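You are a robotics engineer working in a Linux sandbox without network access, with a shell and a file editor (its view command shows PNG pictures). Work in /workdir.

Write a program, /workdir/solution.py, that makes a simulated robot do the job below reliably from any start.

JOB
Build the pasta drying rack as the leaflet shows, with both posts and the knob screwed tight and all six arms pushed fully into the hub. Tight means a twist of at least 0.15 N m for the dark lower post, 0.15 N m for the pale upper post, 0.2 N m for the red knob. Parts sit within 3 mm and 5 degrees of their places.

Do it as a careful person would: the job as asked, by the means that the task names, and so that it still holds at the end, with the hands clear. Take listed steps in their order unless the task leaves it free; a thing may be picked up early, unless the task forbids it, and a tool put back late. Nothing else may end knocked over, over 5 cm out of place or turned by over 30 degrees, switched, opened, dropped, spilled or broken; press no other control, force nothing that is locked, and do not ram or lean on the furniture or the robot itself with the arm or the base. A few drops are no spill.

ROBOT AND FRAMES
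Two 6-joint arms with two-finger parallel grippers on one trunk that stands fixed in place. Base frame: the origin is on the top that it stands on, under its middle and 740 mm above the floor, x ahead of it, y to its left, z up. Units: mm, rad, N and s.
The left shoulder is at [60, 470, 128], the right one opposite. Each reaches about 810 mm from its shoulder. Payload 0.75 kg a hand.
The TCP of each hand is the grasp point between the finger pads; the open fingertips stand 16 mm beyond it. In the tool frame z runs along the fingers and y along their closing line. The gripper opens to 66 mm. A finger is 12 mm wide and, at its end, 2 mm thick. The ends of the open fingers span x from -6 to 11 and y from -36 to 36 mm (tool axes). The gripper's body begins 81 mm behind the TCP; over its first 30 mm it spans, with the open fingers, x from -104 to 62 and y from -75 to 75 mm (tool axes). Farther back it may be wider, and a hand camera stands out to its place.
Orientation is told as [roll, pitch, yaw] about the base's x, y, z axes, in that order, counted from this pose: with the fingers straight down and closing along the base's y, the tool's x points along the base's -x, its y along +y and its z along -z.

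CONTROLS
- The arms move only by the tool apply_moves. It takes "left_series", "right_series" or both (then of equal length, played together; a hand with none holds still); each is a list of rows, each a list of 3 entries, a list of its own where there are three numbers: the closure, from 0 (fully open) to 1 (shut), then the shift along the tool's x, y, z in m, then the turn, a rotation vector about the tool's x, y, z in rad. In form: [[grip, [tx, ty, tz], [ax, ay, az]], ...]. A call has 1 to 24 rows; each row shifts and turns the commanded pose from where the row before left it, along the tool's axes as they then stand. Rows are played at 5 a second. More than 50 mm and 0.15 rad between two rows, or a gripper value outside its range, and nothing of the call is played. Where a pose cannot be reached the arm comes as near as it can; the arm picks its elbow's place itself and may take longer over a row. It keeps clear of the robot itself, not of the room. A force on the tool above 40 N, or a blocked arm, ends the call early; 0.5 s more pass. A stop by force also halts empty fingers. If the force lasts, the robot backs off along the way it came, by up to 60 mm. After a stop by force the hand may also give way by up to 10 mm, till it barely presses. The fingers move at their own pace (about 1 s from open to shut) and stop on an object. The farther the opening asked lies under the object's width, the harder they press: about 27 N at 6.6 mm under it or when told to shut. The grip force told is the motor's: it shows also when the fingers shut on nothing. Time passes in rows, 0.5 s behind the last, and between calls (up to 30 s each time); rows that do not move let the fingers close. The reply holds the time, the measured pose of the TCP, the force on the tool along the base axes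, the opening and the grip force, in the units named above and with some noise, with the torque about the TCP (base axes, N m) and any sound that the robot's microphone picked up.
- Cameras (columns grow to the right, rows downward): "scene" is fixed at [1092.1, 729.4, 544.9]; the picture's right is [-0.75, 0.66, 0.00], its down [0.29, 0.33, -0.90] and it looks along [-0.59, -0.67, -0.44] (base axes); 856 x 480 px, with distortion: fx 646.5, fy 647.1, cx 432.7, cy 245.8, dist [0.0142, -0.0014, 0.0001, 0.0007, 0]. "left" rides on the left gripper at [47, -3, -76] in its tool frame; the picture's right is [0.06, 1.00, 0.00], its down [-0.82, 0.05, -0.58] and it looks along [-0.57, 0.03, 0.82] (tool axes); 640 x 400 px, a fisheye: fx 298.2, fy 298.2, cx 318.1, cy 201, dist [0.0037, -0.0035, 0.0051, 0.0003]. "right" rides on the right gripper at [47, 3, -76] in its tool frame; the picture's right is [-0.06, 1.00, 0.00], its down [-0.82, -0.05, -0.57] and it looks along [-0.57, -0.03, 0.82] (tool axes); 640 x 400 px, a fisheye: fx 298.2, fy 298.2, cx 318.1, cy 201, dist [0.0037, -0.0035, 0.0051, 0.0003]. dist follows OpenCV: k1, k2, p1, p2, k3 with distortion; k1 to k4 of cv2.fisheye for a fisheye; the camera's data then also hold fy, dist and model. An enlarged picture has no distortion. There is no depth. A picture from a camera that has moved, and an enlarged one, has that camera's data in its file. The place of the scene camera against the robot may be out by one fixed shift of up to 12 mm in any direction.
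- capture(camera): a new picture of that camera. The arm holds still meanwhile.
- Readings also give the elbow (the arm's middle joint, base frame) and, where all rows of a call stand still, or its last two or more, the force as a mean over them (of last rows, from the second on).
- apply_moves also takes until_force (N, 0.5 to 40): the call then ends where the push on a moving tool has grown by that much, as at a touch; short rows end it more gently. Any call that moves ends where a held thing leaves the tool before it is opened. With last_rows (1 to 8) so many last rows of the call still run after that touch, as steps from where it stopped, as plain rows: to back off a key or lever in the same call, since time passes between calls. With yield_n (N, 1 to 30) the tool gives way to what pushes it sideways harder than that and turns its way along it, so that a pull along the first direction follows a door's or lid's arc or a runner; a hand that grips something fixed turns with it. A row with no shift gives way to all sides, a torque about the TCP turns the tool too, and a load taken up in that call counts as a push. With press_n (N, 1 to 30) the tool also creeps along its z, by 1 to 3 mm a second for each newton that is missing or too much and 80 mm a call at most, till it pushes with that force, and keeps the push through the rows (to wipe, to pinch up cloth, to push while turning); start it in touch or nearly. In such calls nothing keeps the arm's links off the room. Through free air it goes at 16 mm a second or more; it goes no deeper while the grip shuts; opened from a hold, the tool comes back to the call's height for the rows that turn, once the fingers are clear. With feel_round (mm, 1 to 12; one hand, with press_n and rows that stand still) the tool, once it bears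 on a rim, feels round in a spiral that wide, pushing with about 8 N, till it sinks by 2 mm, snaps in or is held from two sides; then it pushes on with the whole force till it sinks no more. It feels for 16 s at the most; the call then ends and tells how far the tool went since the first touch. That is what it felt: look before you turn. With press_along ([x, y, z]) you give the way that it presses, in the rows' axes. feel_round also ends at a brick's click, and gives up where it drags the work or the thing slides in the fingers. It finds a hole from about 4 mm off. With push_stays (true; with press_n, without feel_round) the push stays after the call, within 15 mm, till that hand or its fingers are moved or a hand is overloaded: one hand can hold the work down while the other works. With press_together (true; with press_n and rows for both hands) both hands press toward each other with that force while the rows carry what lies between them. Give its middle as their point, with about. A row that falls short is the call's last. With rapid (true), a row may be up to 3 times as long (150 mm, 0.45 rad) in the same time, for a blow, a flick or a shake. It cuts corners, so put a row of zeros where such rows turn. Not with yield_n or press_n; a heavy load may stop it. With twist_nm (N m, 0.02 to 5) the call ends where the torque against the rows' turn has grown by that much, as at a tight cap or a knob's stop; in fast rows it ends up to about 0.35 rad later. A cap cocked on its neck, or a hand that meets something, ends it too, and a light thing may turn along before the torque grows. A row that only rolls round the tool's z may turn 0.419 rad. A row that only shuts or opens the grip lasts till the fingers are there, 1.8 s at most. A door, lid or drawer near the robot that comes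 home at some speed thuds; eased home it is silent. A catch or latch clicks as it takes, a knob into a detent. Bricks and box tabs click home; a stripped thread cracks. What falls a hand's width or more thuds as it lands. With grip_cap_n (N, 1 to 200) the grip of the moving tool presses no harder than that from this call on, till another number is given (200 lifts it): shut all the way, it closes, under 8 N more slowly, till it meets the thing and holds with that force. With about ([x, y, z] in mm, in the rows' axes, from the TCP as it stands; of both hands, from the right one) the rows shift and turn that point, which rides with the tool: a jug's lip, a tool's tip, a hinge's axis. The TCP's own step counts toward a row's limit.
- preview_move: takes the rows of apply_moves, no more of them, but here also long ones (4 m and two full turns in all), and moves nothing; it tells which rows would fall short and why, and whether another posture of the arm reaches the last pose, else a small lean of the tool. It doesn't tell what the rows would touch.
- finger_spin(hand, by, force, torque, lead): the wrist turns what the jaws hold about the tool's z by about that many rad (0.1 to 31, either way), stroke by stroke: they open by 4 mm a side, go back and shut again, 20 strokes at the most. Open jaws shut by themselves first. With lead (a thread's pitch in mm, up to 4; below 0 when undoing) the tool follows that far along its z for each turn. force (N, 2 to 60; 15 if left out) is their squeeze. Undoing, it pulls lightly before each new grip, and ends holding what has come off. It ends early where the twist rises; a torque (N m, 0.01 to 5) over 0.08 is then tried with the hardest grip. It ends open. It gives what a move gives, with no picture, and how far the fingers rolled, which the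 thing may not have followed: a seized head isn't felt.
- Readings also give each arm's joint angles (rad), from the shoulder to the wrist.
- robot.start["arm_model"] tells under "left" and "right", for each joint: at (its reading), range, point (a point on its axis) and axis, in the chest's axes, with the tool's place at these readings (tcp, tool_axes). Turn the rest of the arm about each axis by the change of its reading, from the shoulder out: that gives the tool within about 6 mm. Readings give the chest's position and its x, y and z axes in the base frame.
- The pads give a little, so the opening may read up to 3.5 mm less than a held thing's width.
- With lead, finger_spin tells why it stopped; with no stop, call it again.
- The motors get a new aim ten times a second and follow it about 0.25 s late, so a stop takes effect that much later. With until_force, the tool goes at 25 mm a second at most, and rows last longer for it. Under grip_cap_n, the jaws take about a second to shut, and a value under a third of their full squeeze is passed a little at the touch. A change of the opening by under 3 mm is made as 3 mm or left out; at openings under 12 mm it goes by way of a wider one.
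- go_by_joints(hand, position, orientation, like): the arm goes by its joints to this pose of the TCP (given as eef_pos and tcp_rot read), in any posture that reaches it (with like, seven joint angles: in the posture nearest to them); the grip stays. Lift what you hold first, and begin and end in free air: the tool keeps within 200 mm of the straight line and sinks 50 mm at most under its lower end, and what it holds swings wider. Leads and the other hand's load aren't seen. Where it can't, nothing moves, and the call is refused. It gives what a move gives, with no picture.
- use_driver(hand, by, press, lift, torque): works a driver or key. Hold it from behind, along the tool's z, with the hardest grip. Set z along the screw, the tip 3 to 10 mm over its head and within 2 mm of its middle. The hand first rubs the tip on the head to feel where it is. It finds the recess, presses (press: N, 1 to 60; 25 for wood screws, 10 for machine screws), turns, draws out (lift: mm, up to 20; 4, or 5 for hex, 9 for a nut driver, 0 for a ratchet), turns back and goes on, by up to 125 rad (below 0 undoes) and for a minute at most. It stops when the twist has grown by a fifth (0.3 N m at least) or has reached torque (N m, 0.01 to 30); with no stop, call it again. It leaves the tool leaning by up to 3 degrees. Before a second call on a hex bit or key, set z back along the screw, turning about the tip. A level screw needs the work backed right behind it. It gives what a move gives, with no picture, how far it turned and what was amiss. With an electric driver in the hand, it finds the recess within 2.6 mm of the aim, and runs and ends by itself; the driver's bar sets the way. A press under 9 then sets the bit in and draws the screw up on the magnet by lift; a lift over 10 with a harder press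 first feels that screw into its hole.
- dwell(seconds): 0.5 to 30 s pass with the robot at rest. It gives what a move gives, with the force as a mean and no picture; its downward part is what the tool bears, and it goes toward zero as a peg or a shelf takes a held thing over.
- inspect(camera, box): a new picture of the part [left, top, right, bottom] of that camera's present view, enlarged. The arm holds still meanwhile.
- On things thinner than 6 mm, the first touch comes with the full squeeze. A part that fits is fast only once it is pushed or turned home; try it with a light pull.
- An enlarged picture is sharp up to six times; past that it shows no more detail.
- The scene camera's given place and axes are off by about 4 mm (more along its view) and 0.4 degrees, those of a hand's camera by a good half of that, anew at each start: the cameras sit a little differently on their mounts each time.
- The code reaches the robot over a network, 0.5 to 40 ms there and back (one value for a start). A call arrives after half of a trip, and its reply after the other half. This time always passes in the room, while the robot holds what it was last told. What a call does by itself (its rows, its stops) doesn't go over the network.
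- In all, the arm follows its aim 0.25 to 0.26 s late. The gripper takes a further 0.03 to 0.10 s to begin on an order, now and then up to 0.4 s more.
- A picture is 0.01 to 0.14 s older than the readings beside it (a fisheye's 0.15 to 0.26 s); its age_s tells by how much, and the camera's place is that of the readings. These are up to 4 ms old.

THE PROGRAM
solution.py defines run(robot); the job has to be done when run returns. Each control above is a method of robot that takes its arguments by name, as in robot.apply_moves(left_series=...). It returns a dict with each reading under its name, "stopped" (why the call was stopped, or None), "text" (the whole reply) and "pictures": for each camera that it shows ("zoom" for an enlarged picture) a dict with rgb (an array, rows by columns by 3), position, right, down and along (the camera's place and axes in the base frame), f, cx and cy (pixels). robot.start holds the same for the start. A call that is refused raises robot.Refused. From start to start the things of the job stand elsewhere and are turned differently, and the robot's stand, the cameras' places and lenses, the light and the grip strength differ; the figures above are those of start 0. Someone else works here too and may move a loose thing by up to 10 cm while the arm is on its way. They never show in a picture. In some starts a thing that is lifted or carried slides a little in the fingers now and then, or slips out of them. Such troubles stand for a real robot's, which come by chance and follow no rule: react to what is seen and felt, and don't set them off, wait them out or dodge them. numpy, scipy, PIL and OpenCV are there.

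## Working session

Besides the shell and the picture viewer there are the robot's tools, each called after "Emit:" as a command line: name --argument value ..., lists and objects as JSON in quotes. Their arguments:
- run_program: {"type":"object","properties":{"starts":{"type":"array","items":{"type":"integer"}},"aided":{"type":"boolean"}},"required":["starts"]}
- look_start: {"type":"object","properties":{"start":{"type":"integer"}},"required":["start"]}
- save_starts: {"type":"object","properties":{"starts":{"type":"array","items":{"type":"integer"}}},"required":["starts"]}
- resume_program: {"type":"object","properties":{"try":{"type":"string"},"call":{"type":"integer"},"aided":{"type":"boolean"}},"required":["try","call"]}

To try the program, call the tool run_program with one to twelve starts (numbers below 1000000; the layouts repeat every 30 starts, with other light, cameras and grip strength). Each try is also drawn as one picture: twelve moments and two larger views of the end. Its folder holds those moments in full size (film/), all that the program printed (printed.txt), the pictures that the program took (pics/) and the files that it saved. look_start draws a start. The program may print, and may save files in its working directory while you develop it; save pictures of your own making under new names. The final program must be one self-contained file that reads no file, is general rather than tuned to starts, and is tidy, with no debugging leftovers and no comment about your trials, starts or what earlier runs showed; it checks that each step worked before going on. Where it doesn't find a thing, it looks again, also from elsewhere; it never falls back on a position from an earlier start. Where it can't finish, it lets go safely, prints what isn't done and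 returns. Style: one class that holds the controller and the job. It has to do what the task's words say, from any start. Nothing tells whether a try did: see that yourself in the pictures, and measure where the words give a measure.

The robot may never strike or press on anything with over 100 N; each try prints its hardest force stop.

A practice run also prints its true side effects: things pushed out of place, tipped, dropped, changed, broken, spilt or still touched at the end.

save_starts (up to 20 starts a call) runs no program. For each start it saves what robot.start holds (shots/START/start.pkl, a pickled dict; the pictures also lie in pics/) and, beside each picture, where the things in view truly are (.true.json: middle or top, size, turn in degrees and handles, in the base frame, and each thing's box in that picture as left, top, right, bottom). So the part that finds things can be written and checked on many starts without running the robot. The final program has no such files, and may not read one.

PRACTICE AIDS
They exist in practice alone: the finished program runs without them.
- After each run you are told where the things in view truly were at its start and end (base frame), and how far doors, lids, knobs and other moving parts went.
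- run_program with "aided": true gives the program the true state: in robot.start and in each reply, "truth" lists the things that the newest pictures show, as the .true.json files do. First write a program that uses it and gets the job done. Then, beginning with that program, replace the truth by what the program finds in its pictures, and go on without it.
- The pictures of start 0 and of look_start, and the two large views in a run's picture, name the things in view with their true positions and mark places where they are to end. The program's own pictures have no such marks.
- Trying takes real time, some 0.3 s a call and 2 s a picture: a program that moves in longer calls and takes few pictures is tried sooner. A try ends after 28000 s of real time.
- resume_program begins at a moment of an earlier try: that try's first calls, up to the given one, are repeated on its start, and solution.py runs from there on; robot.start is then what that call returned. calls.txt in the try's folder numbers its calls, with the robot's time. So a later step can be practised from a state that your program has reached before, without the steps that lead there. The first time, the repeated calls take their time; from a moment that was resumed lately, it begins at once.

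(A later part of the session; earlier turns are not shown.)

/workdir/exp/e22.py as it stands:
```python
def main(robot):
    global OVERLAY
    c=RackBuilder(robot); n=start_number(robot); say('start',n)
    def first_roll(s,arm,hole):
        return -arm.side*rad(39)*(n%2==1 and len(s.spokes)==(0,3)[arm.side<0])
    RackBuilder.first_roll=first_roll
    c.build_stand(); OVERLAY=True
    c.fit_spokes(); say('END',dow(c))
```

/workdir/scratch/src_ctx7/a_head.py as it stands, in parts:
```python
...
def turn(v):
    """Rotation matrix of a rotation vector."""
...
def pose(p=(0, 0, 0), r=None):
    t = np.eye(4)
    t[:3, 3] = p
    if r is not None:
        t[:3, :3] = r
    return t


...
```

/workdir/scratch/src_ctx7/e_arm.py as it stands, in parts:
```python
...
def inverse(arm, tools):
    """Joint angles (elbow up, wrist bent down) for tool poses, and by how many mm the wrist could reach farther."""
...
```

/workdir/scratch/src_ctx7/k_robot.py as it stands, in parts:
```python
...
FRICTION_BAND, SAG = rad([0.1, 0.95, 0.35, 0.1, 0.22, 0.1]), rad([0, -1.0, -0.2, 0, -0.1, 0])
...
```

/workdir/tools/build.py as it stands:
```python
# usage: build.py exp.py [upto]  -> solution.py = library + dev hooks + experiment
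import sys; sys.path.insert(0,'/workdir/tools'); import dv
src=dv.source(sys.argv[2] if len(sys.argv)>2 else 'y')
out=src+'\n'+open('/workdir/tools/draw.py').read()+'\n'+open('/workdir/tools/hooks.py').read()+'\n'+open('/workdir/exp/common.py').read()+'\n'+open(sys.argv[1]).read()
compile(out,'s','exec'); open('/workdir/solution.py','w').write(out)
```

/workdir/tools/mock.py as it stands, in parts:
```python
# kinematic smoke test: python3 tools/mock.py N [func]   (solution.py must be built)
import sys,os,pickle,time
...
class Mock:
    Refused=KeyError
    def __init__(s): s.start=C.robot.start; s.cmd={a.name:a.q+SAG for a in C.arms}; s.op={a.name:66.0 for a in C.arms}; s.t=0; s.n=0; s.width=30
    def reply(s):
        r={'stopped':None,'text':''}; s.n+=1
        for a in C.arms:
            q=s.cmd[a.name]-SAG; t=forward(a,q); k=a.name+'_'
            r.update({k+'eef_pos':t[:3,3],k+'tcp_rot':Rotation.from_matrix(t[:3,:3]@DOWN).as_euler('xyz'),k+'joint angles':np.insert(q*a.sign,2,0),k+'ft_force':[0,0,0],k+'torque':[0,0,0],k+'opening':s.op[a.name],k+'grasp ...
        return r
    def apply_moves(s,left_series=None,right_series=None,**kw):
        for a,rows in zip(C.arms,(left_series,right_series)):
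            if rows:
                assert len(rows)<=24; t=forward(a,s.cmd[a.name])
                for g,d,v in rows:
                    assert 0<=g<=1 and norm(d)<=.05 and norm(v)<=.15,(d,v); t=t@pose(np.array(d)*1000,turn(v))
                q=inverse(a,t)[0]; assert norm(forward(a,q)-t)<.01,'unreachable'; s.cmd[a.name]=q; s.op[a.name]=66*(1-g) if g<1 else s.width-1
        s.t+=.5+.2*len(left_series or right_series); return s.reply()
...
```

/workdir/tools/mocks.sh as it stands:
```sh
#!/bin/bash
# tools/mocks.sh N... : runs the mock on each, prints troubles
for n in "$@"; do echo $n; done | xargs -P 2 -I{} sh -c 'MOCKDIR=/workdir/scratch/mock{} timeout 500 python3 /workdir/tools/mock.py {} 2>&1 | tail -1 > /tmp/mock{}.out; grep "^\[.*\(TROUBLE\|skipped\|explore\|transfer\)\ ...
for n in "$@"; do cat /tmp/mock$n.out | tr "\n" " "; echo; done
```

```bash
cd /workdir && python3 - <<'EOF'
s=open('tools/mock.py').read()
s=s.replace("s.op={a.name:66.0","s.q={a.name:a.q.copy() for a in C.arms}; s.op={a.name:66.0")
s=s.replace("q=s.cmd[a.name]-SAG; t=","q=s.q[a.name]; t=")
s=s.replace("t=t@pose(np.array(d)*1000,turn(v))\n","t=t@pose(np.array(d)*1000,turn(v)); g0=inverse(a,t)[0]-SAG; s.q[a.name]=np.clip(s.q[a.name],g0-FRICTION_BAND,g0+FRICTION_BAND)\n")
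open('tools/mock.py','w').write(s)
EOF
time tools/mocks.sh 0 1 2 3 4 5 6 7 8 9 10 11 12 13 14 15 16 17 18 19 | cut -c1-330; for n in 0 1 2 3 4 5 6 7 8 9 10 11 12 13 14 15 16 17 18 19; do echo -n "$n: "; grep CAUGHT scratch/mock$n/log.txt | awk '{printf "%s(%s,%s) ", $(NF-4),$(NF-2),$NF}'; echo; done
```

```text
0 sim 1054 calls 381 real 20 
1 sim 1039 calls 374 real 20 [105] explore left 2 0.5s; 
2 sim 1076 calls 381 real 17 
3 sim 1068 calls 385 real 20 
4 sim 1076 calls 392 real 17 
5 sim 1095 calls 410 real 16 
6 sim 1070 calls 388 real 17 [76] explore left 3 0.3s; 
7 sim 1105 calls 407 real 18 [134] explore left 2 0.3s; 
8 sim 1051 calls 376 real 22 
9 sim 1057 calls 379 real 28 [70] explore left 1 0.0s;[108] explore left 3 0.4s;[139] explore left 1 0.0s; 
10 sim 1073 calls 385 real 18 [73] explore left 3 0.3s; 
11 sim 1070 calls 385 real 17 
12 sim 1095 calls 391 real 17 
13 sim 1099 calls 391 real 26 [127] transfer ('left', np.float64(1.1), 135, array([361.24, 212.08,  17.  ]), array([-0.68, -0.73,  0.  ])); 
14 sim 1063 calls 386 real 18 
15 sim 1064 calls 396 real 21 
16 sim 1068 calls 383 real 20 [116] explore left 2 0.1s;[147] explore left 1 0.0s;[193] explore left 2 0.1s; 
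17 sim 1055 calls 384 real 24 
18 sim 1053 calls 375 real 30 [54] explore right 1 0.1s;[67] explore left 3 0.6s;[106] explore left 2 0.8s;[137] explore left 1 0.0s;[185] explore left 2 0.2s; 
19 sim 1051 calls 379 real 23 [72] explore left 2 2.6s; 
0: 100(0,-0) -80(0,0) 100(0,-0) -80(0,-15) 100(0,-0) -80(0,-22) 
1: 100(0,-0) -80(0,0) 100(0,-0) -80(0,0) 100(0,7) -80(0,-15) 
2: 100(0,-0) -80(0,-7) 100(0,-0) -80(0,-7) 100(0,-0) -80(0,-7) 
3: 88(0,-0) -92(0,0) 100(0,-0) -80(0,0) 100(0,-0) -80(0,-7) 
4: 88(0,-0) -92(0,0) 100(0,-0) -80(0,-7) 100(0,-0) -80(0,-15) 
5: 88(0,-0) -92(0,-7) 100(0,-0) -80(0,-15) 100(0,-0) -80(0,-22) 
6: 88(0,-0) -92(0,0) 100(0,-0) -80(0,-0) 100(0,15) -80(0,0) 
7: 88(0,-0) -92(0,0) 100(0,-0) -80(0,0) 100(0,-0) -80(0,0) 
8: 88(0,-0) -92(0,0) 100(0,-0) -80(0,0) 100(0,-0) -80(0,0) 
9: 88(0,-0) -92(0,0) 100(0,-0) -80(0,0) 100(0,8) -80(0,-15) 
10: 88(0,-0) -92(0,0) 100(0,-0) -80(0,0) 100(0,7) -80(0,0) 
11: 112(0,-0) -68(0,-22) 100(0,0) -80(0,-15) 100(0,0) -80(0,-15) 
12: 88(0,-0) -92(0,-0) 100(0,-0) -80(0,-15) 100(0,7) -80(0,-22) 
13: 112(0,-0) -68(0,-15) 100(0,-0) -80(0,-7) 100(0,-0) -80(0,-22) 
14: 88(0,-0) -92(0,0) 100(0,-0) -80(0,-15) 100(0,15) -80(0,-22) 
15: 100(0,-0) -80(0,0) 100(0,-0) -80(0,0) 100(0,-0) -80(0,0) 
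16: 88(0,-0) -92(0,0) 100(0,-0) -80(0,-15) 100(0,15) -80(0,-22) 
17: 88(0,0) -92(0,0) 100(0,-0) -80(0,-15) 100(0,15) -80(0,-22) 
18: 88(0,-0) -92(0,0) 100(0,-0) -80(0,0) 100(0,-0) -80(0,0) 
19: 88(0,-0) -92(0,0) 100(0,-0) -80(0,-8) 100(0,15) -80(0,-15) 
real	3m39.134s
user	6m21.723s
sys	0m6.959s
```

```bash
cd /workdir && sed -i 's/RackBuilder.first_roll=/type(c).first_roll=/' exp/e22.py && python3 tools/build.py exp/e22.py && tools/mocks.sh 3 5 9 19 | cut -c1-330; for n in 3 5 9 19; do echo -n "$n: "; grep CAUGHT scratch/mock$n/log.txt | awk '{printf "%s(%s,%s) ", $(NF-4),$(NF-2),$NF}'; echo; done; grep "try left" scratch/mock5/log.txt | head -12 | cut -c1-100
```

```text
3 sim 708 calls 202 real 14 TypeError: tuple indices must be integers or slices, not numpy.bool; 
5 sim 728 calls 225 real 11 TypeError: tuple indices must be integers or slices, not numpy.bool; 
9 sim 693 calls 194 real 24 [70] explore left 1 0.0s;[108] explore left 3 0.4s;[139] explore left 1 0.0s;TypeError: tuple indices must be integers or slices, not numpy.bool; 
19 sim 691 calls 196 real 19 [72] explore left 2 2.6s;TypeError: tuple indices must be integers or slices, not numpy.bool; 
3: 
5: 
9: 
19: 
```

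```bash
cd /workdir && sed -i 's/\[arm.side<0\]/[int(arm.side<0)]/' exp/e22.py && python3 tools/build.py exp/e22.py && tools/mocks.sh 3 5 9 19 | cut -c1-330; for n in 3 5 9 19; do echo -n "$n: "; grep CAUGHT scratch/mock$n/log.txt | awk '{printf "%s(%s,%s) ", $(NF-4),$(NF-2),$NF}'; echo; done; grep "try left" scratch/mock5/log.txt | head -12 | cut -c1-100
```

```text
3 sim 1208 calls 455 real 19 
5 sim 1234 calls 480 real 15 
9 sim 1198 calls 449 real 28 [70] explore left 1 0.0s;[108] explore left 3 0.4s;[139] explore left 1 0.0s; 
19 sim 1193 calls 449 real 23 [72] explore left 2 2.5s; 
3: 88(-174,12) -92(0,0) 100(0,-0) -80(174,-18) 100(0,-0) -80(0,-7) 
5: 88(-174,21) -92(0,-7) 100(0,-0) -80(174,-33) 100(0,-0) -80(0,-22) 
9: 88(-174,12) -92(0,0) 100(0,-0) -80(174,-12) 100(0,8) -80(0,-15) 
19: 88(-174,12) -92(0,0) 100(0,-0) -80(174,-20) 100(0,15) -80(0,-15) 
[229] try left 4 5 roll -39 [-0. -0.  5.] [430.   60.  214.6]
[230] try left 4 13.50 roll -39 [-0.  -0.  13.5] [430.   60.  214.6]
[237] try left 4 7 roll -21 [-0. -0.  7.] [430.   60.  214.6]
[238] try left 4 3.50 roll -21 [-0.  -0.   3.5] [430.   60.  214.6]
[239] try left 4 13.50 roll -21 [-0.  -0.  13.5] [430.   60.  214.6]
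[241] try left 4 7 roll -48 [-0. -0.  7.] [430.   60.  214.6]
[242] try left 4 3.50 roll -48 [-0.  -0.   3.5] [430.   60.  214.6]
[243] try left 4 13.50 roll -48 [-0.  -0.  13.5] [430.   60.  214.6]
[250] try left 4 7 roll -21 [-0. -0.  7.] [430.   60.  214.6]
[251] try left 4 3.50 roll -21 [-0.  -0.   3.5] [430.   60.  214.6]
[252] try left 4 13.50 roll -21 [-0.  -0.  13.5] [430.   60.  214.6]
[254] try left 4 7 roll -48 [-0. -0.  7.] [430.   60.  214.6]
```

Emit:
run_program --starts '[3,5,8,9,10,11,14,16,17,19,0,2]' --aided true

```text
start 3: the program ran to its end; ended at 869 s after 644 calls; force stops 0; side effects: secapastas high is still touched; picture: runs/026_start3/film.png
truly, at the start (base frame, mm): marble foot middle [577.0, 75.0, 19.0], turned 117.0 degrees; six-sided hub middle [434.0, -224.0, 23.0], turned 83.0 degrees; wooden arm middle [519.0, 400.0, 23.0], turned 91.0 degrees; wooden arm middle [509.0, -278.0, 23.0], turned 83.0 degrees; wooden arm middle [569.0, 401.0, 23.0], turned 91.0 degrees; wooden arm middle [559.0, -284.0, 23.0], turned 83.0 degrees; wooden arm middle [619.0, 403.0, 23.0], turned 91.0 degrees; wooden arm middle [608.0, -290.0, 23.0], turned 83.0 degrees; dark lower post middle [417.0, -323.0, 62.0], turned 83.0 degrees; pale upper post middle [479.0, 451.0, 20.0], turned -124.0 degrees; red knob middle [367.0, 381.0, 17.0], turned -76.0 degrees; pasta drying rack leaflet middle [218.0, 62.0, 133.0], turned 82.0 degrees; blue parts tray middle [522.0, 400.0, 12.0], turned 91.0 degrees; blue parts tray middle [513.0, -278.0, 12.0], turned 83.0 degrees
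truly, at the end (base frame, mm): marble foot middle [413.0, -19.0, 19.0], turned 63.0 degrees; six-sided hub middle [434.0, -224.0, 23.0], turned 83.0 degrees; wooden arm middle [525.0, 396.0, 23.0], turned 91.0 degrees; wooden arm middle [509.0, -278.0, 23.0], turned 83.0 degrees; wooden arm middle [575.0, 397.0, 23.0], turned 91.0 degrees; wooden arm middle [559.0, -284.0, 23.0], turned 83.0 degrees; wooden arm middle [625.0, 398.0, 23.0], turned 91.0 degrees; wooden arm middle [608.0, -290.0, 23.0], turned 83.0 degrees; dark lower post middle [413.0, -19.0, 81.0], turned 123.0 degrees; pale upper post middle [407.0, -25.0, 208.0], turned 75.0 degrees; red knob middle [367.0, 381.0, 17.0], turned -76.0 degrees; pasta drying rack leaflet middle [218.0, 62.0, 133.0], turned 82.0 degrees; blue parts tray middle [513.0, -278.0, 12.0], turned 83.0 degrees
y, [self.foot.at @ seat_poses(body.kind)]))
    ~~~~~~~~~~~~~~~~^^^^^^^^^^^^^^^^^^^^^^^^^^^^^^^^^^^^^^^^^^^^^^^^^^^^^^^^^^^^^^^^^^^^
  File "solution.py", line 1890, in set_on_stud
    raise RuntimeError(f"the {name} does not go onto its stud")
RuntimeError: the upper post does not go onto its stud

start 5: the program ran to its end; ended at 1707 s after 953 calls; force stops 0; side effects: none; picture: runs/026_start5/film.png
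truly, at the start (base frame, mm): marble foot middle [557.0, 98.0, 19.0], turned -72.0 degrees; six-sided hub middle [422.0, -227.0, 23.0], turned 98.0 degrees; wooden arm middle [492.0, 369.0, 23.0], turned 89.0 degrees; wooden arm middle [509.0, -259.0, 23.0], turned 98.0 degrees; wooden arm middle [542.0, 368.0, 23.0], turned 89.0 degrees; wooden arm middle [558.0, -252.0, 23.0], turned 98.0 degrees; wooden arm middle [592.0, 367.0, 23.0], turned 89.0 degrees; wooden arm middle [608.0, -245.0, 23.0], turned 98.0 degrees; dark lower post middle [432.0, -326.0, 62.0], turned 98.0 degrees; pale upper post middle [680.0, 333.0, 15.0], turned 76.0 degrees; red knob middle [386.0, 348.0, 22.0], turned -131.0 degrees; pasta drying rack leaflet middle [214.0, 163.0, 133.0], turned 95.0 degrees; blue parts tray middle [496.0, 369.0, 12.0], turned 89.0 degrees; blue parts tray middle [513.0, -259.0, 12.0], turned 98.0 degrees
truly, at the end (base frame, mm): marble foot middle [410.0, 72.0, 19.0], turned -153.0 degrees; six-sided hub middle [410.0, 72.0, 232.0], turned -152.0 degrees; wooden arm middle [415.0, 156.0, 230.0], turned 87.0 degrees; wooden arm middle [407.0, -10.0, 226.0], turned 87.0 degrees; wooden arm middle [542.0, 368.0, 23.0], turned 89.0 degrees; wooden arm middle [559.0, -252.0, 23.0], turned 98.0 degrees; wooden arm middle [592.0, 367.0, 23.0], turned 89.0 degrees; wooden arm middle [608.0, -245.0, 23.0], turned 98.0 degrees; dark lower post middle [410.0, 72.0, 81.0], turned 147.0 degrees; pale upper post middle [410.0, 72.0, 193.0], turned 73.0 degrees; red knob middle [410.0, 72.0, 267.0], turned -67.0 degrees; blue parts tray middle [496.0, 369.0, 12.0], turned 89.0 degrees; pasta drying rack leaflet middle [214.0, 163.0, 133.0], turned 95.0 degrees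; blue parts tray middle [513.0, -259.0, 12.0], turned 98.0 degrees
etch_dowel
    self.fetch(dowel, choices, self.hole_way(hole) * 40, [arm])
    ~~~~~~~~~~^^^^^^^^^^^^^^^^^^^^^^^^^^^^^^^^^^^^^^^^^^^^^^^^^
  File "solution.py", line 1729, in fetch
    raise RuntimeError(f"the {NAMES[body.kind]} cannot be picked up")
RuntimeError: the wooden arm cannot be picked up

start 8: the program ran to its end; ended at 1846 s after 1161 calls; force stops 0; side effects: none; picture: runs/026_start8/film.png
truly, at the start (base frame, mm): marble foot middle [462.0, 71.0, 19.0], turned -40.0 degrees; six-sided hub middle [431.0, -204.0, 23.0], turned 70.0 degrees; wooden arm middle [500.0, 340.0, 23.0], turned 95.0 degrees; wooden arm middle [492.0, -274.0, 23.0], turned 70.0 degrees; wooden arm middle [550.0, 345.0, 23.0], turned 95.0 degrees; wooden arm middle [539.0, -291.0, 23.0], turned 70.0 degrees; wooden arm middle [600.0, 350.0, 23.0], turned 95.0 degrees; wooden arm middle [587.0, -308.0, 23.0], turned 70.0 degrees; dark lower post middle [393.0, -297.0, 62.0], turned 70.0 degrees; pale upper post middle [427.0, 411.0, 20.0], turned -94.0 degrees; red knob middle [420.0, 317.0, 22.0], turned 107.0 degrees; blue parts tray middle [504.0, 341.0, 12.0], turned 95.0 degrees; blue parts tray middle [496.0, -275.0, 12.0], turned 70.0 degrees
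truly, at the end (base frame, mm): marble foot middle [396.0, 1.0, 19.0], turned -172.0 degrees; six-sided hub middle [396.0, 2.0, 232.0], turned 103.0 degrees; wooden arm middle [455.0, 59.0, 227.0], turned 44.0 degrees; wooden arm middle [337.0, -55.0, 227.0], turned 44.0 degrees; wooden arm middle [376.0, 81.0, 228.0], turned 104.0 degrees; wooden arm middle [414.0, -78.0, 227.0], turned 103.0 degrees; wooden arm middle [600.0, 350.0, 23.0], turned 95.0 degrees; wooden arm middle [587.0, -308.0, 23.0], turned 70.0 degrees; dark lower post middle [396.0, 1.0, 81.0], turned 43.0 degrees; pale upper post middle [396.0, 1.0, 193.0], turned 50.0 degrees; red knob middle [396.0, 1.0, 267.0], turned 120.0 degrees; blue parts tray middle [496.0, -275.0, 12.0], turned 70.0 degrees; pasta drying rack leaflet middle [197.0, 21.0, 133.0], turned 88.0 degrees; blue parts tray middle [504.0, 341.0, 12.0], turned 95.0 degrees
sh_home
    self.watch_hub(self.arms, holes, 4.0)
    ~~~~~~~~~~~~~~^^^^^^^^^^^^^^^^^^^^^^^
  File "solution.py", line 2054, in watch_hub
    raise RuntimeError("the hub or a wooden arm at it is not seen where it should be")
RuntimeError: the hub or a wooden arm at it is not seen where it should be

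start 9: the program ran to its end; ended at 1425 s after 761 calls; force stops 0; side effects: none; picture: runs/026_start9/film.png
truly, at the start (base frame, mm): marble foot middle [520.0, -17.0, 19.0], turned 44.0 degrees; six-sided hub middle [452.0, -305.0, 23.0], turned 95.0 degrees; wooden arm middle [535.0, 279.0, 23.0], turned 97.0 degrees; wooden arm middle [537.0, -343.0, 23.0], turned 95.0 degrees; wooden arm middle [585.0, 285.0, 23.0], turned 97.0 degrees; wooden arm middle [587.0, -338.0, 23.0], turned 95.0 degrees; wooden arm middle [634.0, 292.0, 23.0], turned 97.0 degrees; wooden arm middle [636.0, -333.0, 23.0], turned 95.0 degrees; dark lower post middle [456.0, -405.0, 62.0], turned 95.0 degrees; pale upper post middle [340.0, 171.0, 15.0], turned 75.0 degrees; red knob middle [429.0, 334.0, 22.0], turned -111.0 degrees; blue parts tray middle [541.0, -342.0, 12.0], turned 95.0 degrees
truly, at the end (base frame, mm): marble foot middle [355.0, -9.0, 19.0], turned -112.0 degrees; six-sided hub middle [355.0, -8.0, 232.0], turned 161.0 degrees; wooden arm middle [419.0, 44.0, 227.0], turned 39.0 degrees; wooden arm middle [292.0, -61.0, 227.0], turned 39.0 degrees; wooden arm middle [585.0, 285.0, 23.0], turned 97.0 degrees; wooden arm middle [585.0, -339.0, 23.0], turned 95.0 degrees; wooden arm middle [635.0, 292.0, 23.0], turned 97.0 degrees; wooden arm middle [635.0, -334.0, 23.0], turned 95.0 degrees; dark lower post middle [355.0, -9.0, 81.0], turned 75.0 degrees; pale upper post middle [355.0, -9.0, 193.0], turned -7.0 degrees; red knob middle [355.0, -9.0, 267.0], turned 18.0 degrees; pasta drying rack leaflet middle [174.0, -80.0, 133.0], turned 94.0 degrees; blue parts tray middle [540.0, 280.0, 12.0], turned 97.0 degrees
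e 2256, in pinch_spokes
    self.watch_hub([arm], [hole])
    ~~~~~~~~~~~~~~^^^^^^^^^^^^^^^
  File "solution.py", line 2054, in watch_hub
    raise RuntimeError("the hub or a wooden arm at it is not seen where it should be")
RuntimeError: the hub or a wooden arm at it is not seen where it should be

start 10: the program ran to its end; ended at 985 s after 538 calls; force stops 0; side effects: none; picture: runs/026_start10/film.png
truly, at the start (base frame, mm): marble foot middle [478.0, 89.0, 19.0], turned -43.0 degrees; six-sided hub middle [432.0, -223.0, 23.0], turned 71.0 degrees; wooden arm middle [528.0, 350.0, 23.0], turned 90.0 degrees; wooden arm middle [494.0, -293.0, 23.0], turned 71.0 degrees; wooden arm middle [578.0, 350.0, 23.0], turned 90.0 degrees; wooden arm middle [541.0, -309.0, 23.0], turned 71.0 degrees; wooden arm middle [628.0, 351.0, 23.0], turned 90.0 degrees; wooden arm middle [588.0, -326.0, 23.0], turned 71.0 degrees; dark lower post middle [394.0, -316.0, 62.0], turned 71.0 degrees; pale upper post middle [478.0, 322.0, 20.0], turned 121.0 degrees; red knob middle [358.0, 407.0, 17.0], turned 55.0 degrees; blue parts tray middle [532.0, 350.0, 12.0], turned 90.0 degrees; blue parts tray middle [498.0, -294.0, 12.0], turned 71.0 degrees
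truly, at the end (base frame, mm): marble foot middle [365.0, -4.0, 19.0], turned -169.0 degrees; six-sided hub middle [365.0, -4.0, 232.0], turned -32.0 degrees; wooden arm middle [529.0, 350.0, 23.0], turned 90.0 degrees; wooden arm middle [494.0, -293.0, 23.0], turned 71.0 degrees; wooden arm middle [579.0, 350.0, 23.0], turned 90.0 degrees; wooden arm middle [541.0, -309.0, 23.0], turned 71.0 degrees; wooden arm middle [629.0, 351.0, 23.0], turned 90.0 degrees; wooden arm middle [588.0, -326.0, 23.0], turned 71.0 degrees; dark lower post middle [365.0, -4.0, 81.0], turned 125.0 degrees; pale upper post middle [365.0, -4.0, 193.0], turned 55.0 degrees; red knob middle [441.0, -283.0, 21.0], turned 79.0 degrees; pasta drying rack leaflet middle [194.0, -63.0, 133.0], turned 95.0 degrees; blue parts tray middle [497.0, -294.0, 12.0], turned 71.0 degrees
tep(*arguments)
  File "solution.py", line 1974, in screw_tight
    self.look_at_rack(arm, body)
    ~~~~~~~~~~~~~~~~~^^^^^^^^^^^
  File "solution.py", line 1833, in look_at_rack
    raise RuntimeError(f"the {NAMES[body.kind]} is not seen on the rack")
RuntimeError: the knob is not seen on the rack

start 11: the program ran to its end; ended at 1804 s after 1118 calls; force stops 0; side effects: none; picture: runs/026_start11/film.png
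truly, at the start (base frame, mm): marble foot middle [567.0, 44.0, 19.0], turned -77.0 degrees; six-sided hub middle [427.0, -269.0, 23.0], turned 93.0 degrees; wooden arm middle [516.0, 305.0, 23.0], turned 90.0 degrees; wooden arm middle [511.0, -310.0, 23.0], turned 93.0 degrees; wooden arm middle [566.0, 305.0, 23.0], turned 90.0 degrees; wooden arm middle [561.0, -307.0, 23.0], turned 93.0 degrees; wooden arm middle [616.0, 305.0, 23.0], turned 90.0 degrees; wooden arm middle [610.0, -305.0, 23.0], turned 93.0 degrees; dark lower post middle [427.0, -369.0, 62.0], turned 93.0 degrees; pale upper post middle [354.0, 275.0, 15.0], turned -93.0 degrees; red knob middle [679.0, 380.0, 17.0], turned -15.0 degrees; blue parts tray middle [514.0, -310.0, 12.0], turned 93.0 degrees
truly, at the end (base frame, mm): marble foot middle [432.0, 32.0, 19.0], turned -63.0 degrees; six-sided hub middle [432.0, 32.0, 232.0], turned 40.0 degrees; wooden arm middle [417.0, 112.0, 225.0], turned 101.0 degrees; wooden arm middle [445.0, -49.0, 226.0], turned 99.0 degrees; wooden arm middle [566.0, 305.0, 23.0], turned 90.0 degrees; wooden arm middle [560.0, -308.0, 23.0], turned 93.0 degrees; wooden arm middle [616.0, 305.0, 23.0], turned 90.0 degrees; wooden arm middle [610.0, -305.0, 23.0], turned 93.0 degrees; dark lower post middle [432.0, 32.0, 81.0], turned 53.0 degrees; pale upper post middle [432.0, 32.0, 193.0], turned 46.0 degrees; red knob middle [432.0, 32.0, 267.0], turned -105.0 degrees; pasta drying rack leaflet middle [203.0, 92.0, 133.0], turned 95.0 degrees; blue parts tray middle [520.0, 306.0, 12.0], turned 90.0 degrees; blue parts tray middle [514.0, -310.0, 12.0], turned 93.0 degrees
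224, in push_home
    self.watch_hub(self.arms, holes)
    ~~~~~~~~~~~~~~^^^^^^^^^^^^^^^^^^
  File "solution.py", line 2054, in watch_hub
    raise RuntimeError("the hub or a wooden arm at it is not seen where it should be")
RuntimeError: the hub or a wooden arm at it is not seen where it should be

start 14: the program ran to its end; ended at 1564 s after 872 calls; force stops 0; side effects: none; picture: runs/026_start14/film.png
truly, at the start (base frame, mm): marble foot middle [568.0, 54.0, 19.0], turned 89.0 degrees; six-sided hub middle [475.0, -216.0, 23.0], turned 92.0 degrees; wooden arm middle [562.0, 310.0, 23.0], turned 96.0 degrees; wooden arm middle [558.0, -258.0, 23.0], turned 92.0 degrees; wooden arm middle [611.0, 315.0, 23.0], turned 96.0 degrees; wooden arm middle [608.0, -256.0, 23.0], turned 92.0 degrees; wooden arm middle [661.0, 320.0, 23.0], turned 96.0 degrees; wooden arm middle [658.0, -254.0, 23.0], turned 92.0 degrees; dark lower post middle [474.0, -316.0, 62.0], turned 92.0 degrees; pale upper post middle [353.0, 449.0, 15.0], turned 85.0 degrees; red knob middle [353.0, 339.0, 17.0], turned -132.0 degrees; blue parts tray middle [566.0, 310.0, 12.0], turned 96.0 degrees; pasta drying rack leaflet middle [228.0, -23.0, 133.0], turned 79.0 degrees
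truly, at the end (base frame, mm): marble foot middle [429.0, -23.0, 19.0], turned -24.0 degrees; six-sided hub middle [428.0, -23.0, 232.0], turned -168.0 degrees; wooden arm middle [457.0, 54.0, 227.0], turned 69.0 degrees; wooden arm middle [406.0, -101.0, 227.0], turned 74.0 degrees; wooden arm middle [612.0, 315.0, 23.0], turned 96.0 degrees; wooden arm middle [607.0, -257.0, 23.0], turned 92.0 degrees; wooden arm middle [662.0, 320.0, 23.0], turned 96.0 degrees; wooden arm middle [657.0, -255.0, 23.0], turned 92.0 degrees; dark lower post middle [429.0, -23.0, 81.0], turned 72.0 degrees; pale upper post middle [429.0, -23.0, 193.0], turned 133.0 degrees; red knob middle [429.0, -23.0, 267.0], turned -127.0 degrees; pasta drying rack leaflet middle [228.0, -23.0, 133.0], turned 79.0 degrees; blue parts tray middle [561.0, -259.0, 12.0], turned 92.0 degrees; blue parts tray middle [566.0, 311.0, 12.0], turned 96.0 degrees
truly, parts that move: brown carton back bottom flap turns from 90 (shut) to 0 (open) degrees: 0 at the start, 0 to 0 on the way, 0 at the end; brown carton front bottom flap turns from 90 (shut) to 0 (open) degrees: 0 at the start, 0 to 0 on the way, 0 at the end; brown carton right bottom flap turns from 90 (shut) to 0 (open) degrees: -0 at the start, -0 to -0 on the way, -0 at the end; brown carton left bottom flap turns from 90 (shut) to 0 (open) degrees: 0 at the start, 0 to 0 on the way, 0 at the end
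e 2256, in pinch_spokes
    self.watch_hub([arm], [hole])
    ~~~~~~~~~~~~~~^^^^^^^^^^^^^^^
  File "solution.py", line 2054, in watch_hub
    raise RuntimeError("the hub or a wooden arm at it is not seen where it should be")
RuntimeError: the hub or a wooden arm at it is not seen where it should be

start 16: the program ran to its end; ended at 1881 s after 1153 calls; force stops 1, the hardest at 40 N; side effects: secapastas arm is still touched; secapastas arm is still touched; picture: runs/026_start16/film.png
truly, at the start (base frame, mm): marble foot middle [504.0, 34.0, 19.0], turned 118.0 degrees; six-sided hub middle [484.0, -201.0, 23.0], turned 85.0 degrees; wooden arm middle [552.0, 368.0, 23.0], turned 86.0 degrees; wooden arm middle [561.0, -253.0, 23.0], turned 85.0 degrees; wooden arm middle [602.0, 364.0, 23.0], turned 86.0 degrees; wooden arm middle [611.0, -257.0, 23.0], turned 85.0 degrees; wooden arm middle [651.0, 360.0, 23.0], turned 86.0 degrees; wooden arm middle [660.0, -262.0, 23.0], turned 85.0 degrees; dark lower post middle [470.0, -300.0, 62.0], turned 85.0 degrees; pale upper post middle [470.0, 430.0, 74.0], turned 86.0 degrees; red knob middle [467.0, 329.0, 22.0], turned 86.0 degrees; pasta drying rack leaflet middle [207.0, 17.0, 133.0], turned 99.0 degrees; blue parts tray middle [565.0, -253.0, 12.0], turned 85.0 degrees; blue parts tray middle [556.0, 368.0, 12.0], turned 86.0 degrees
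truly, at the end (base frame, mm): marble foot middle [452.0, 13.0, 19.0], turned 23.0 degrees; six-sided hub middle [451.0, 12.0, 232.0], turned 49.0 degrees; wooden arm middle [532.0, -4.0, 228.0], turned 168.0 degrees; wooden arm middle [371.0, 28.0, 227.0], turned -11.0 degrees; wooden arm middle [505.0, 74.0, 228.0], turned 49.0 degrees; wooden arm middle [397.0, -49.0, 227.0], turned 49.0 degrees; wooden arm middle [425.0, 89.0, 226.0], turned 109.0 degrees; wooden arm middle [477.0, -65.0, 229.0], turned 109.0 degrees; dark lower post middle [452.0, 12.0, 81.0], turned -45.0 degrees; pale upper post middle [452.0, 12.0, 193.0], turned -123.0 degrees; red knob middle [452.0, 12.0, 267.0], turned -151.0 degrees; pasta drying rack leaflet middle [207.0, 17.0, 133.0], turned 99.0 degrees; blue parts tray middle [566.0, -254.0, 12.0], turned 85.0 degrees; blue parts tray middle [556.0, 368.0, 12.0], turned 86.0 degrees
truly, parts that move: brown carton back bottom flap turns from 90 (shut) to 0 (open) degrees: 0 at the start, 0 to 0 on the way, 0 at the end; brown carton back wall turns from 90 (shut) to 0 (open) degrees: 178 at the start, 178 to 178 on the way, 178 at the end; brown carton front bottom flap turns from 90 (shut) to 0 (open) degrees: 0 at the start, 0 to 0 on the way, 0 at the end; brown carton left bottom flap turns from 90 (shut) to 0 (open) degrees: 0 at the start, 0 to 0 on the way, 0 at the end; brown carton left wall turns from 90 (shut) to 0 (open) degrees: 2 at the start, 2 to 2 on the way, 2 at the end; brown carton right bottom flap turns from 90 (shut) to 0 (open) degrees: -0 at the start, -0 to -0 on the way, -0 at the end
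s, holes, 1.5 if attempt else 4.0)
    ~~~~~~~~~~~~~~^^^^^^^^^^^^^^^^^^^^^^^^^^^^^^^^^^^^^^
  File "solution.py", line 2054, in watch_hub
    raise RuntimeError("the hub or a wooden arm at it is not seen where it should be")
RuntimeError: the hub or a wooden arm at it is not seen where it should be

start 17: the program ran to its end; ended at 1470 s after 837 calls; force stops 0; side effects: none; picture: runs/026_start17/film.png
truly, at the start (base frame, mm): marble foot middle [555.0, 107.0, 19.0], turned 16.0 degrees; six-sided hub middle [490.0, -200.0, 23.0], turned 90.0 degrees; wooden arm middle [535.0, 346.0, 23.0], turned 85.0 degrees; wooden arm middle [571.0, -245.0, 23.0], turned 90.0 degrees; wooden arm middle [585.0, 342.0, 23.0], turned 85.0 degrees; wooden arm middle [621.0, -245.0, 23.0], turned 90.0 degrees; wooden arm middle [635.0, 337.0, 23.0], turned 85.0 degrees; wooden arm middle [671.0, -245.0, 23.0], turned 90.0 degrees; dark lower post middle [485.0, -300.0, 62.0], turned 90.0 degrees; pale upper post middle [347.0, 371.0, 15.0], turned 80.0 degrees; red knob middle [488.0, 346.0, 22.0], turned 79.0 degrees
truly, at the end (base frame, mm): marble foot middle [437.0, 0.0, 19.0], turned -119.0 degrees; six-sided hub middle [437.0, 0.0, 232.0], turned 104.0 degrees; wooden arm middle [498.0, 55.0, 227.0], turned 41.0 degrees; wooden arm middle [376.0, -54.0, 227.0], turned 41.0 degrees; wooden arm middle [585.0, 341.0, 23.0], turned 85.0 degrees; wooden arm middle [620.0, -245.0, 23.0], turned 90.0 degrees; wooden arm middle [635.0, 337.0, 23.0], turned 85.0 degrees; wooden arm middle [670.0, -245.0, 23.0], turned 90.0 degrees; dark lower post middle [437.0, 0.0, 81.0], turned -55.0 degrees; pale upper post middle [437.0, 0.0, 193.0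], turned 98.0 degrees; red knob middle [437.0, 0.0, 267.0], turned -129.0 degrees; pasta drying rack leaflet middle [214.0, 24.0, 133.0], turned 92.0 degrees; blue parts tray middle [540.0, 345.0, 12.0], turned 85.0 degrees; blue parts tray middle [574.0, -245.0, 12.0], turned 90.0 degrees
e 2256, in pinch_spokes
    self.watch_hub([arm], [hole])
    ~~~~~~~~~~~~~~^^^^^^^^^^^^^^^
  File "solution.py", line 2054, in watch_hub
    raise RuntimeError("the hub or a wooden arm at it is not seen where it should be")
RuntimeError: the hub or a wooden arm at it is not seen where it should be

start 19: the program ran to its end; ended at 1020 s after 733 calls; force stops 0; side effects: secapastas high is still touched; picture: runs/026_start19/film.png
truly, at the start (base frame, mm): marble foot middle [559.0, 47.0, 19.0], turned -99.0 degrees; six-sided hub middle [469.0, -219.0, 23.0], turned 92.0 degrees; wooden arm middle [530.0, 339.0, 23.0], turned 81.0 degrees; wooden arm middle [551.0, -261.0, 23.0], turned 92.0 degrees; wooden arm middle [579.0, 331.0, 23.0], turned 81.0 degrees; wooden arm middle [601.0, -260.0, 23.0], turned 92.0 degrees; wooden arm middle [628.0, 323.0, 23.0], turned 81.0 degrees; wooden arm middle [651.0, -258.0, 23.0], turned 92.0 degrees; dark lower post middle [467.0, -319.0, 62.0], turned 92.0 degrees; pale upper post middle [419.0, 377.0, 20.0], turned -1.0 degrees; red knob middle [487.0, 333.0, 22.0], turned -94.0 degrees; blue parts tray middle [534.0, 338.0, 12.0], turned 81.0 degrees; pasta drying rack leaflet middle [218.0, -32.0, 133.0], turned 83.0 degrees
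truly, at the end (base frame, mm): marble foot middle [445.0, 8.0, 19.0], turned -136.0 degrees; six-sided hub middle [468.0, -219.0, 23.0], turned 92.0 degrees; wooden arm middle [530.0, 339.0, 23.0], turned 81.0 degrees; wooden arm middle [550.0, -262.0, 23.0], turned 92.0 degrees; wooden arm middle [579.0, 331.0, 23.0], turned 81.0 degrees; wooden arm middle [600.0, -260.0, 23.0], turned 92.0 degrees; wooden arm middle [628.0, 323.0, 23.0], turned 81.0 degrees; wooden arm middle [650.0, -259.0, 23.0], turned 92.0 degrees; dark lower post middle [445.0, 8.0, 81.0], turned -150.0 degrees; pale upper post middle [440.0, 1.0, 206.0], turned 65.0 degrees; red knob middle [487.0, 333.0, 22.0], turned -94.0 degrees; pasta drying rack leaflet middle [218.0, -32.0, 133.0], turned 83.0 degrees; blue parts tray middle [554.0, -262.0, 12.0], turned 92.0 degrees; blue parts tray middle [534.0, 338.0, 12.0], turned 81.0 degrees
y, [self.foot.at @ seat_poses(body.kind)]))
    ~~~~~~~~~~~~~~~~^^^^^^^^^^^^^^^^^^^^^^^^^^^^^^^^^^^^^^^^^^^^^^^^^^^^^^^^^^^^^^^^^^^^
  File "solution.py", line 1890, in set_on_stud
    raise RuntimeError(f"the {name} does not go onto its stud")
RuntimeError: the upper post does not go onto its stud

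start 0: the program ran to its end; ended at 1743 s after 1037 calls; force stops 0; side effects: none; picture: runs/026_start0/film.png
truly, at the start (base frame, mm): marble foot middle [563.0, 69.0, 19.0], turned -149.0 degrees; six-sided hub middle [469.0, -221.0, 23.0], turned 98.0 degrees; wooden arm middle [521.0, 338.0, 23.0], turned 90.0 degrees; wooden arm middle [556.0, -254.0, 23.0], turned 98.0 degrees; wooden arm middle [571.0, 338.0, 23.0], turned 90.0 degrees; wooden arm middle [605.0, -247.0, 23.0], turned 98.0 degrees; wooden arm middle [621.0, 338.0, 23.0], turned 90.0 degrees; wooden arm middle [655.0, -240.0, 23.0], turned 98.0 degrees; dark lower post middle [478.0, -321.0, 62.0], turned 98.0 degrees; pale upper post middle [407.0, 370.0, 20.0], turned -91.0 degrees; red knob middle [353.0, 332.0, 17.0], turned -30.0 degrees; pasta drying rack leaflet middle [218.0, 25.0, 133.0], turned 93.0 degrees; blue parts tray middle [524.0, 338.0, 12.0], turned 90.0 degrees
truly, at the end (base frame, mm): marble foot middle [423.0, -15.0, 19.0], turned 26.0 degrees; six-sided hub middle [423.0, -15.0, 232.0], turned 102.0 degrees; wooden arm middle [501.0, -40.0, 226.0], turned -18.0 degrees; wooden arm middle [346.0, 10.0, 226.0], turned -18.0 degrees; wooden arm middle [484.0, 40.0, 228.0], turned 42.0 degrees; wooden arm middle [361.0, -68.0, 229.0], turned 39.0 degrees; wooden arm middle [621.0, 338.0, 23.0], turned 90.0 degrees; wooden arm middle [656.0, -241.0, 23.0], turned 98.0 degrees; dark lower post middle [423.0, -15.0, 81.0], turned 39.0 degrees; pale upper post middle [423.0, -15.0, 193.0], turned 29.0 degrees; red knob middle [423.0, -15.0, 267.0], turned -96.0 degrees; pasta drying rack leaflet middle [218.0, 25.0, 133.0], turned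 93.0 degrees; blue parts tray middle [524.0, 338.0, 12.0], turned 90.0 degrees; blue parts tray middle [562.0, -254.0, 12.0], turned 98.0 degrees
e 2256, in pinch_spokes
    self.watch_hub([arm], [hole])
    ~~~~~~~~~~~~~~^^^^^^^^^^^^^^^
  File "solution.py", line 2054, in watch_hub
    raise RuntimeError("the hub or a wooden arm at it is not seen where it should be")
RuntimeError: the hub or a wooden arm at it is not seen where it should be

start 2: the program ran to its end; ended at 1404 s after 777 calls; force stops 0; side effects: none; picture: runs/026_start2/film.png
truly, at the start (base frame, mm): marble foot middle [539.0, 67.0, 19.0], turned -55.0 degrees; six-sided hub middle [434.0, -219.0, 23.0], turned 75.0 degrees; wooden arm middle [506.0, 387.0, 23.0], turned 88.0 degrees; wooden arm middle [501.0, -283.0, 23.0], turned 75.0 degrees; wooden arm middle [556.0, 385.0, 23.0], turned 88.0 degrees; wooden arm middle [550.0, -296.0, 23.0], turned 75.0 degrees; wooden arm middle [606.0, 384.0, 23.0], turned 88.0 degrees; wooden arm middle [598.0, -309.0, 23.0], turned 75.0 degrees; dark lower post middle [404.0, -315.0, 62.0], turned 75.0 degrees; pale upper post middle [677.0, 430.0, 15.0], turned 74.0 degrees; red knob middle [676.0, 314.0, 17.0], turned -86.0 degrees; blue parts tray middle [510.0, 387.0, 12.0], turned 88.0 degrees; pasta drying rack leaflet middle [190.0, 112.0, 133.0], turned 89.0 degrees; blue parts tray middle [505.0, -284.0, 12.0], turned 75.0 degrees
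truly, at the end (base frame, mm): marble foot middle [411.0, 42.0, 19.0], turned -67.0 degrees; six-sided hub middle [412.0, 42.0, 232.0], turned -163.0 degrees; wooden arm middle [430.0, 121.0, 228.0], turned 77.0 degrees; wooden arm middle [393.0, -38.0, 228.0], turned 77.0 degrees; wooden arm middle [556.0, 385.0, 23.0], turned 88.0 degrees; wooden arm middle [550.0, -296.0, 23.0], turned 75.0 degrees; wooden arm middle [606.0, 384.0, 23.0], turned 88.0 degrees; wooden arm middle [598.0, -309.0, 23.0], turned 75.0 degrees; dark lower post middle [411.0, 42.0, 81.0], turned 169.0 degrees; pale upper post middle [411.0, 42.0, 193.0], turned 53.0 degrees; red knob middle [411.0, 42.0, 267.0], turned -129.0 degrees; blue parts tray middle [510.0, 387.0, 12.0], turned 88.0 degrees; blue parts tray middle [505.0, -284.0, 12.0], turned 75.0 degrees; pasta drying rack leaflet middle [190.0, 112.0, 133.0], turned 89.0 degrees
truly, parts that move: brown carton back bottom flap turns from 90 (shut) to 0 (open) degrees: 0 at the start, 0 to 0 on the way, 0 at the end; brown carton right bottom flap turns from 90 (shut) to 0 (open) degrees: -0 at the start, -0 to -0 on the way, -0 at the end; brown carton front bottom flap turns from 90 (shut) to 0 (open) degrees: 0 at the start, 0 to 0 on the way, 0 at the end; brown carton left bottom flap turns from 90 (shut) to 0 (open) degrees: 0 at the start, 0 to 0 on the way, 0 at the end
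sh_home
    self.watch_hub(self.arms, holes, 4.0)
    ~~~~~~~~~~~~~~^^^^^^^^^^^^^^^^^^^^^^^
  File "solution.py", line 2054, in watch_hub
    raise RuntimeError("the hub or a wooden arm at it is not seen where it should be")
RuntimeError: the hub or a wooden arm at it is not seen where it should be
```

```bash
cd /workdir
for s in 0 2 5 8 9 11 14 16 17; do echo "== $s"; grep -E "CAUGHT|PAIR DONE|TROUBLE|STOP" runs/026_start$s/log.txt | sed 's/Traceback.*//; s/the hub or a wooden arm at it is not seen where it should be/NOTSEEN/' | cut -c1-230; done
```

```text
== 0
[42]   STOP stopped in row 18 (left hand): the held thing left the tool; the commanded pose is now the measured one
[574] CAUGHT left 5 az 112 twist 0 rho -0
[664] CAUGHT right 2 az -68 twist 0 rho -15
[765] PAIR DONE 0 hub ([424.0, -11.0, 232.0], 164.0, 0) | az45 r81.3 lat0.7 z227 yaw0 t8 | az-136 r82.0 lat0.0 z227 yaw0 t13 low []
[806] CAUGHT LATE left 0 twist -27
[855] CAUGHT right 3 az -75 twist 0 rho -15
[930] TROUBLE turn_on NOTSEEN 
[976] TROUBLE turn_on NOTSEEN 
[1002] TROUBLE turn_on NOTSEEN 
[1022] TROUBLE turn_on NOTSEEN 
[1037] TROUBLE turn_on NOTSEEN 
== 2
[510] CAUGHT left 5 az 77 twist 0 rho -0
[554] CAUGHT right 2 az -103 twist 0 rho -0
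[598] TROUBLE fit_pair NOTSEEN 
[644] TROUBLE fit_pair NOTSEEN 
[688] TROUBLE fit_pair NOTSEEN 
[731] TROUBLE fit_pair NOTSEEN 
[777] TROUBLE fit_pair NOTSEEN 
== 5
[45]   STOP stopped in row 9 (right hand): the held thing left the tool; the commanded pose is now the measured one
[65]   STOP stopped in row 10 (right hand): the held thing left the tool; the commanded pose is now the measured one
[85]   STOP stopped in row 9 (right hand): the held thing left the tool; the commanded pose is now the measured one
[104]   STOP stopped in row 12 (right hand): the held thing left the tool; the commanded pose is now the measured one
[597] CAUGHT left 5 az 83 twist -39 rho 39
[642] CAUGHT right 2 az -97 twist 0 rho 0
[700] TROUBLE fit_pair NOTSEEN 
[745] TROUBLE fit_pair NOTSEEN 
[849] TROUBLE fit_pair the wooden arm cannot be picked up 
[882] TROUBLE fit_pair the wooden arm is not to be found 
[953] TROUBLE fit_pair the wooden arm cannot be picked up 
== 8
[551] CAUGHT left 0 az 86 twist 0 rho 0
[595] CAUGHT right 3 az -94 twist 0 rho 0
[648] TROUBLE fit_pair a wooden arm has not gone all the way into the hub 
[765] PAIR DONE 0 hub ([394.0, 2.0, 232.0], 104.0, 0) | az45 r81.3 lat0.7 z228 yaw1 t12 | az-135 r81.3 lat0.7 z228 yaw1 t12 low []
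[806] CAUGHT left 1 az 104 twist 0 rho 0
[854] CAUGHT right 4 az -77 twist 0 rho 0
[861] TROUBLE fit_pair a wooden arm did not stay in its hole 
[955] TROUBLE fit_pair a wooden arm does not go into its hole 
[1013] CAUGHT right 4 az -76 twist 0 rho -8
[1062] TROUBLE fit_pair NOTSEEN 
[1111] TROUBLE fit_pair NOTSEEN 
[1161] TROUBLE fit_pair NOTSEEN 
== 9
[54]   STOP stopped in row 9 (left hand): the held thing left the tool; the commanded pose is now the measured one
[546] CAUGHT LATE left 5 twist -66
[606] CAUGHT right 2 az -61 twist 0 rho -7
[649] TROUBLE fit_pair NOTSEEN 
[715] TROUBLE turn_on NOTSEEN 
[725] TROUBLE turn_on NOTSEEN 
[731] TROUBLE turn_on NOTSEEN 
[745] TROUBLE turn_on NOTSEEN 
[761] TROUBLE turn_on NOTSEEN 
== 11
[280] TROUBLE mount the upper post does not go onto its stud 
[397] TROUBLE mount the upper post does not go onto its stud 
[503] TROUBLE mount the upper post does not go onto its stud 
[543] TROUBLE mount the upper post did not stay on its stud 
[941] CAUGHT LATE left 2 twist -120
[988] CAUGHT right 5 az -80 twist 0 rho -7
[1038] TROUBLE fit_pair a wooden arm has not gone all the way into the hub 
[1049] TROUBLE fit_pair NOTSEEN 
[1096] TROUBLE fit_pair a wooden arm has not gone all the way into the hub 
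[1107] TROUBLE fit_pair NOTSEEN 
[1118] TROUBLE fit_pair NOTSEEN 
== 14
[591] CAUGHT left 5 az 90 twist 0 rho -0
[636] CAUGHT right 2 az -90 twist 0 rho -0
[686] TROUBLE fit_pair a wooden arm has not gone all the way into the hub 
[743] TROUBLE fit_pair NOTSEEN 
[815] TROUBLE turn_on NOTSEEN 
[827] TROUBLE turn_on NOTSEEN 
[841] TROUBLE turn_on NOTSEEN 
[856] TROUBLE turn_on NOTSEEN 
[872] TROUBLE turn_on NOTSEEN 
== 16
[45]   STOP stopped in row 11 (left hand): the held thing left the tool; the commanded pose is now the measured one
[513] CAUGHT left 0 az 77 twist 0 rho 1
[554] CAUGHT right 3 az -103 twist 0 rho 0
[589]   STOP stopped in row 5 (right hand): the force on the tool passed its limit at 40 N (the readings are from after the stop); the commanded pose is now the measured one
[647] PAIR DONE 0 hub ([446.0, 16.0, 232.0], 104.0, 0) | az44 r82.0 lat0.0 z229 yaw0 t12 | az-135 r81.3 lat0.7 z228 yaw0 t11 low []
[687] CAUGHT left 1 az 104 twist 0 rho 0
[738] CAUGHT right 4 az -75 twist 0 rho -15
[839] TROUBLE turn_on a wooden arm does not stand straight 
[898] PAIR DONE 1 hub ([450.0, 12.0, 232.0], 47.0, 0) | az-13 r82.0 lat0.5 z228 yaw0 t12 | az167 r82.0 lat0.5 z227 yaw1 t11 | az48 r82.1 lat1.4 z228 yaw1 t7 | az-133 r81.4 lat0.7 z228 yaw0 t12 low []
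[936] TROUBLE fit_pair the hub or the wooden arm before it is not seen 
[963] CAUGHT left 2 az 108 twist 0 rho 15
[1010] CAUGHT right 5 az -71 twist 0 rho -23
[1072] TROUBLE turn_on NOTSEEN 
[1085] TROUBLE turn_on NOTSEEN 
[1099] TROUBLE turn_on NOTSEEN 
[1124] TROUBLE turn_on NOTSEEN 
[1153] TROUBLE turn_on NOTSEEN 
== 17
[603] CAUGHT LATE left 0 twist -93
[651] CAUGHT right 3 az -109 twist 0 rho 0
[697] TROUBLE fit_pair a wooden arm has not gone all the way into the hub 
[742] TROUBLE fit_pair NOTSEEN 
[809] TROUBLE turn_on NOTSEEN 
[819] TROUBLE turn_on NOTSEEN 
[825] TROUBLE turn_on NOTSEEN 
[831] TROUBLE turn_on NOTSEEN 
[837] TROUBLE turn_on NOTSEEN 
```

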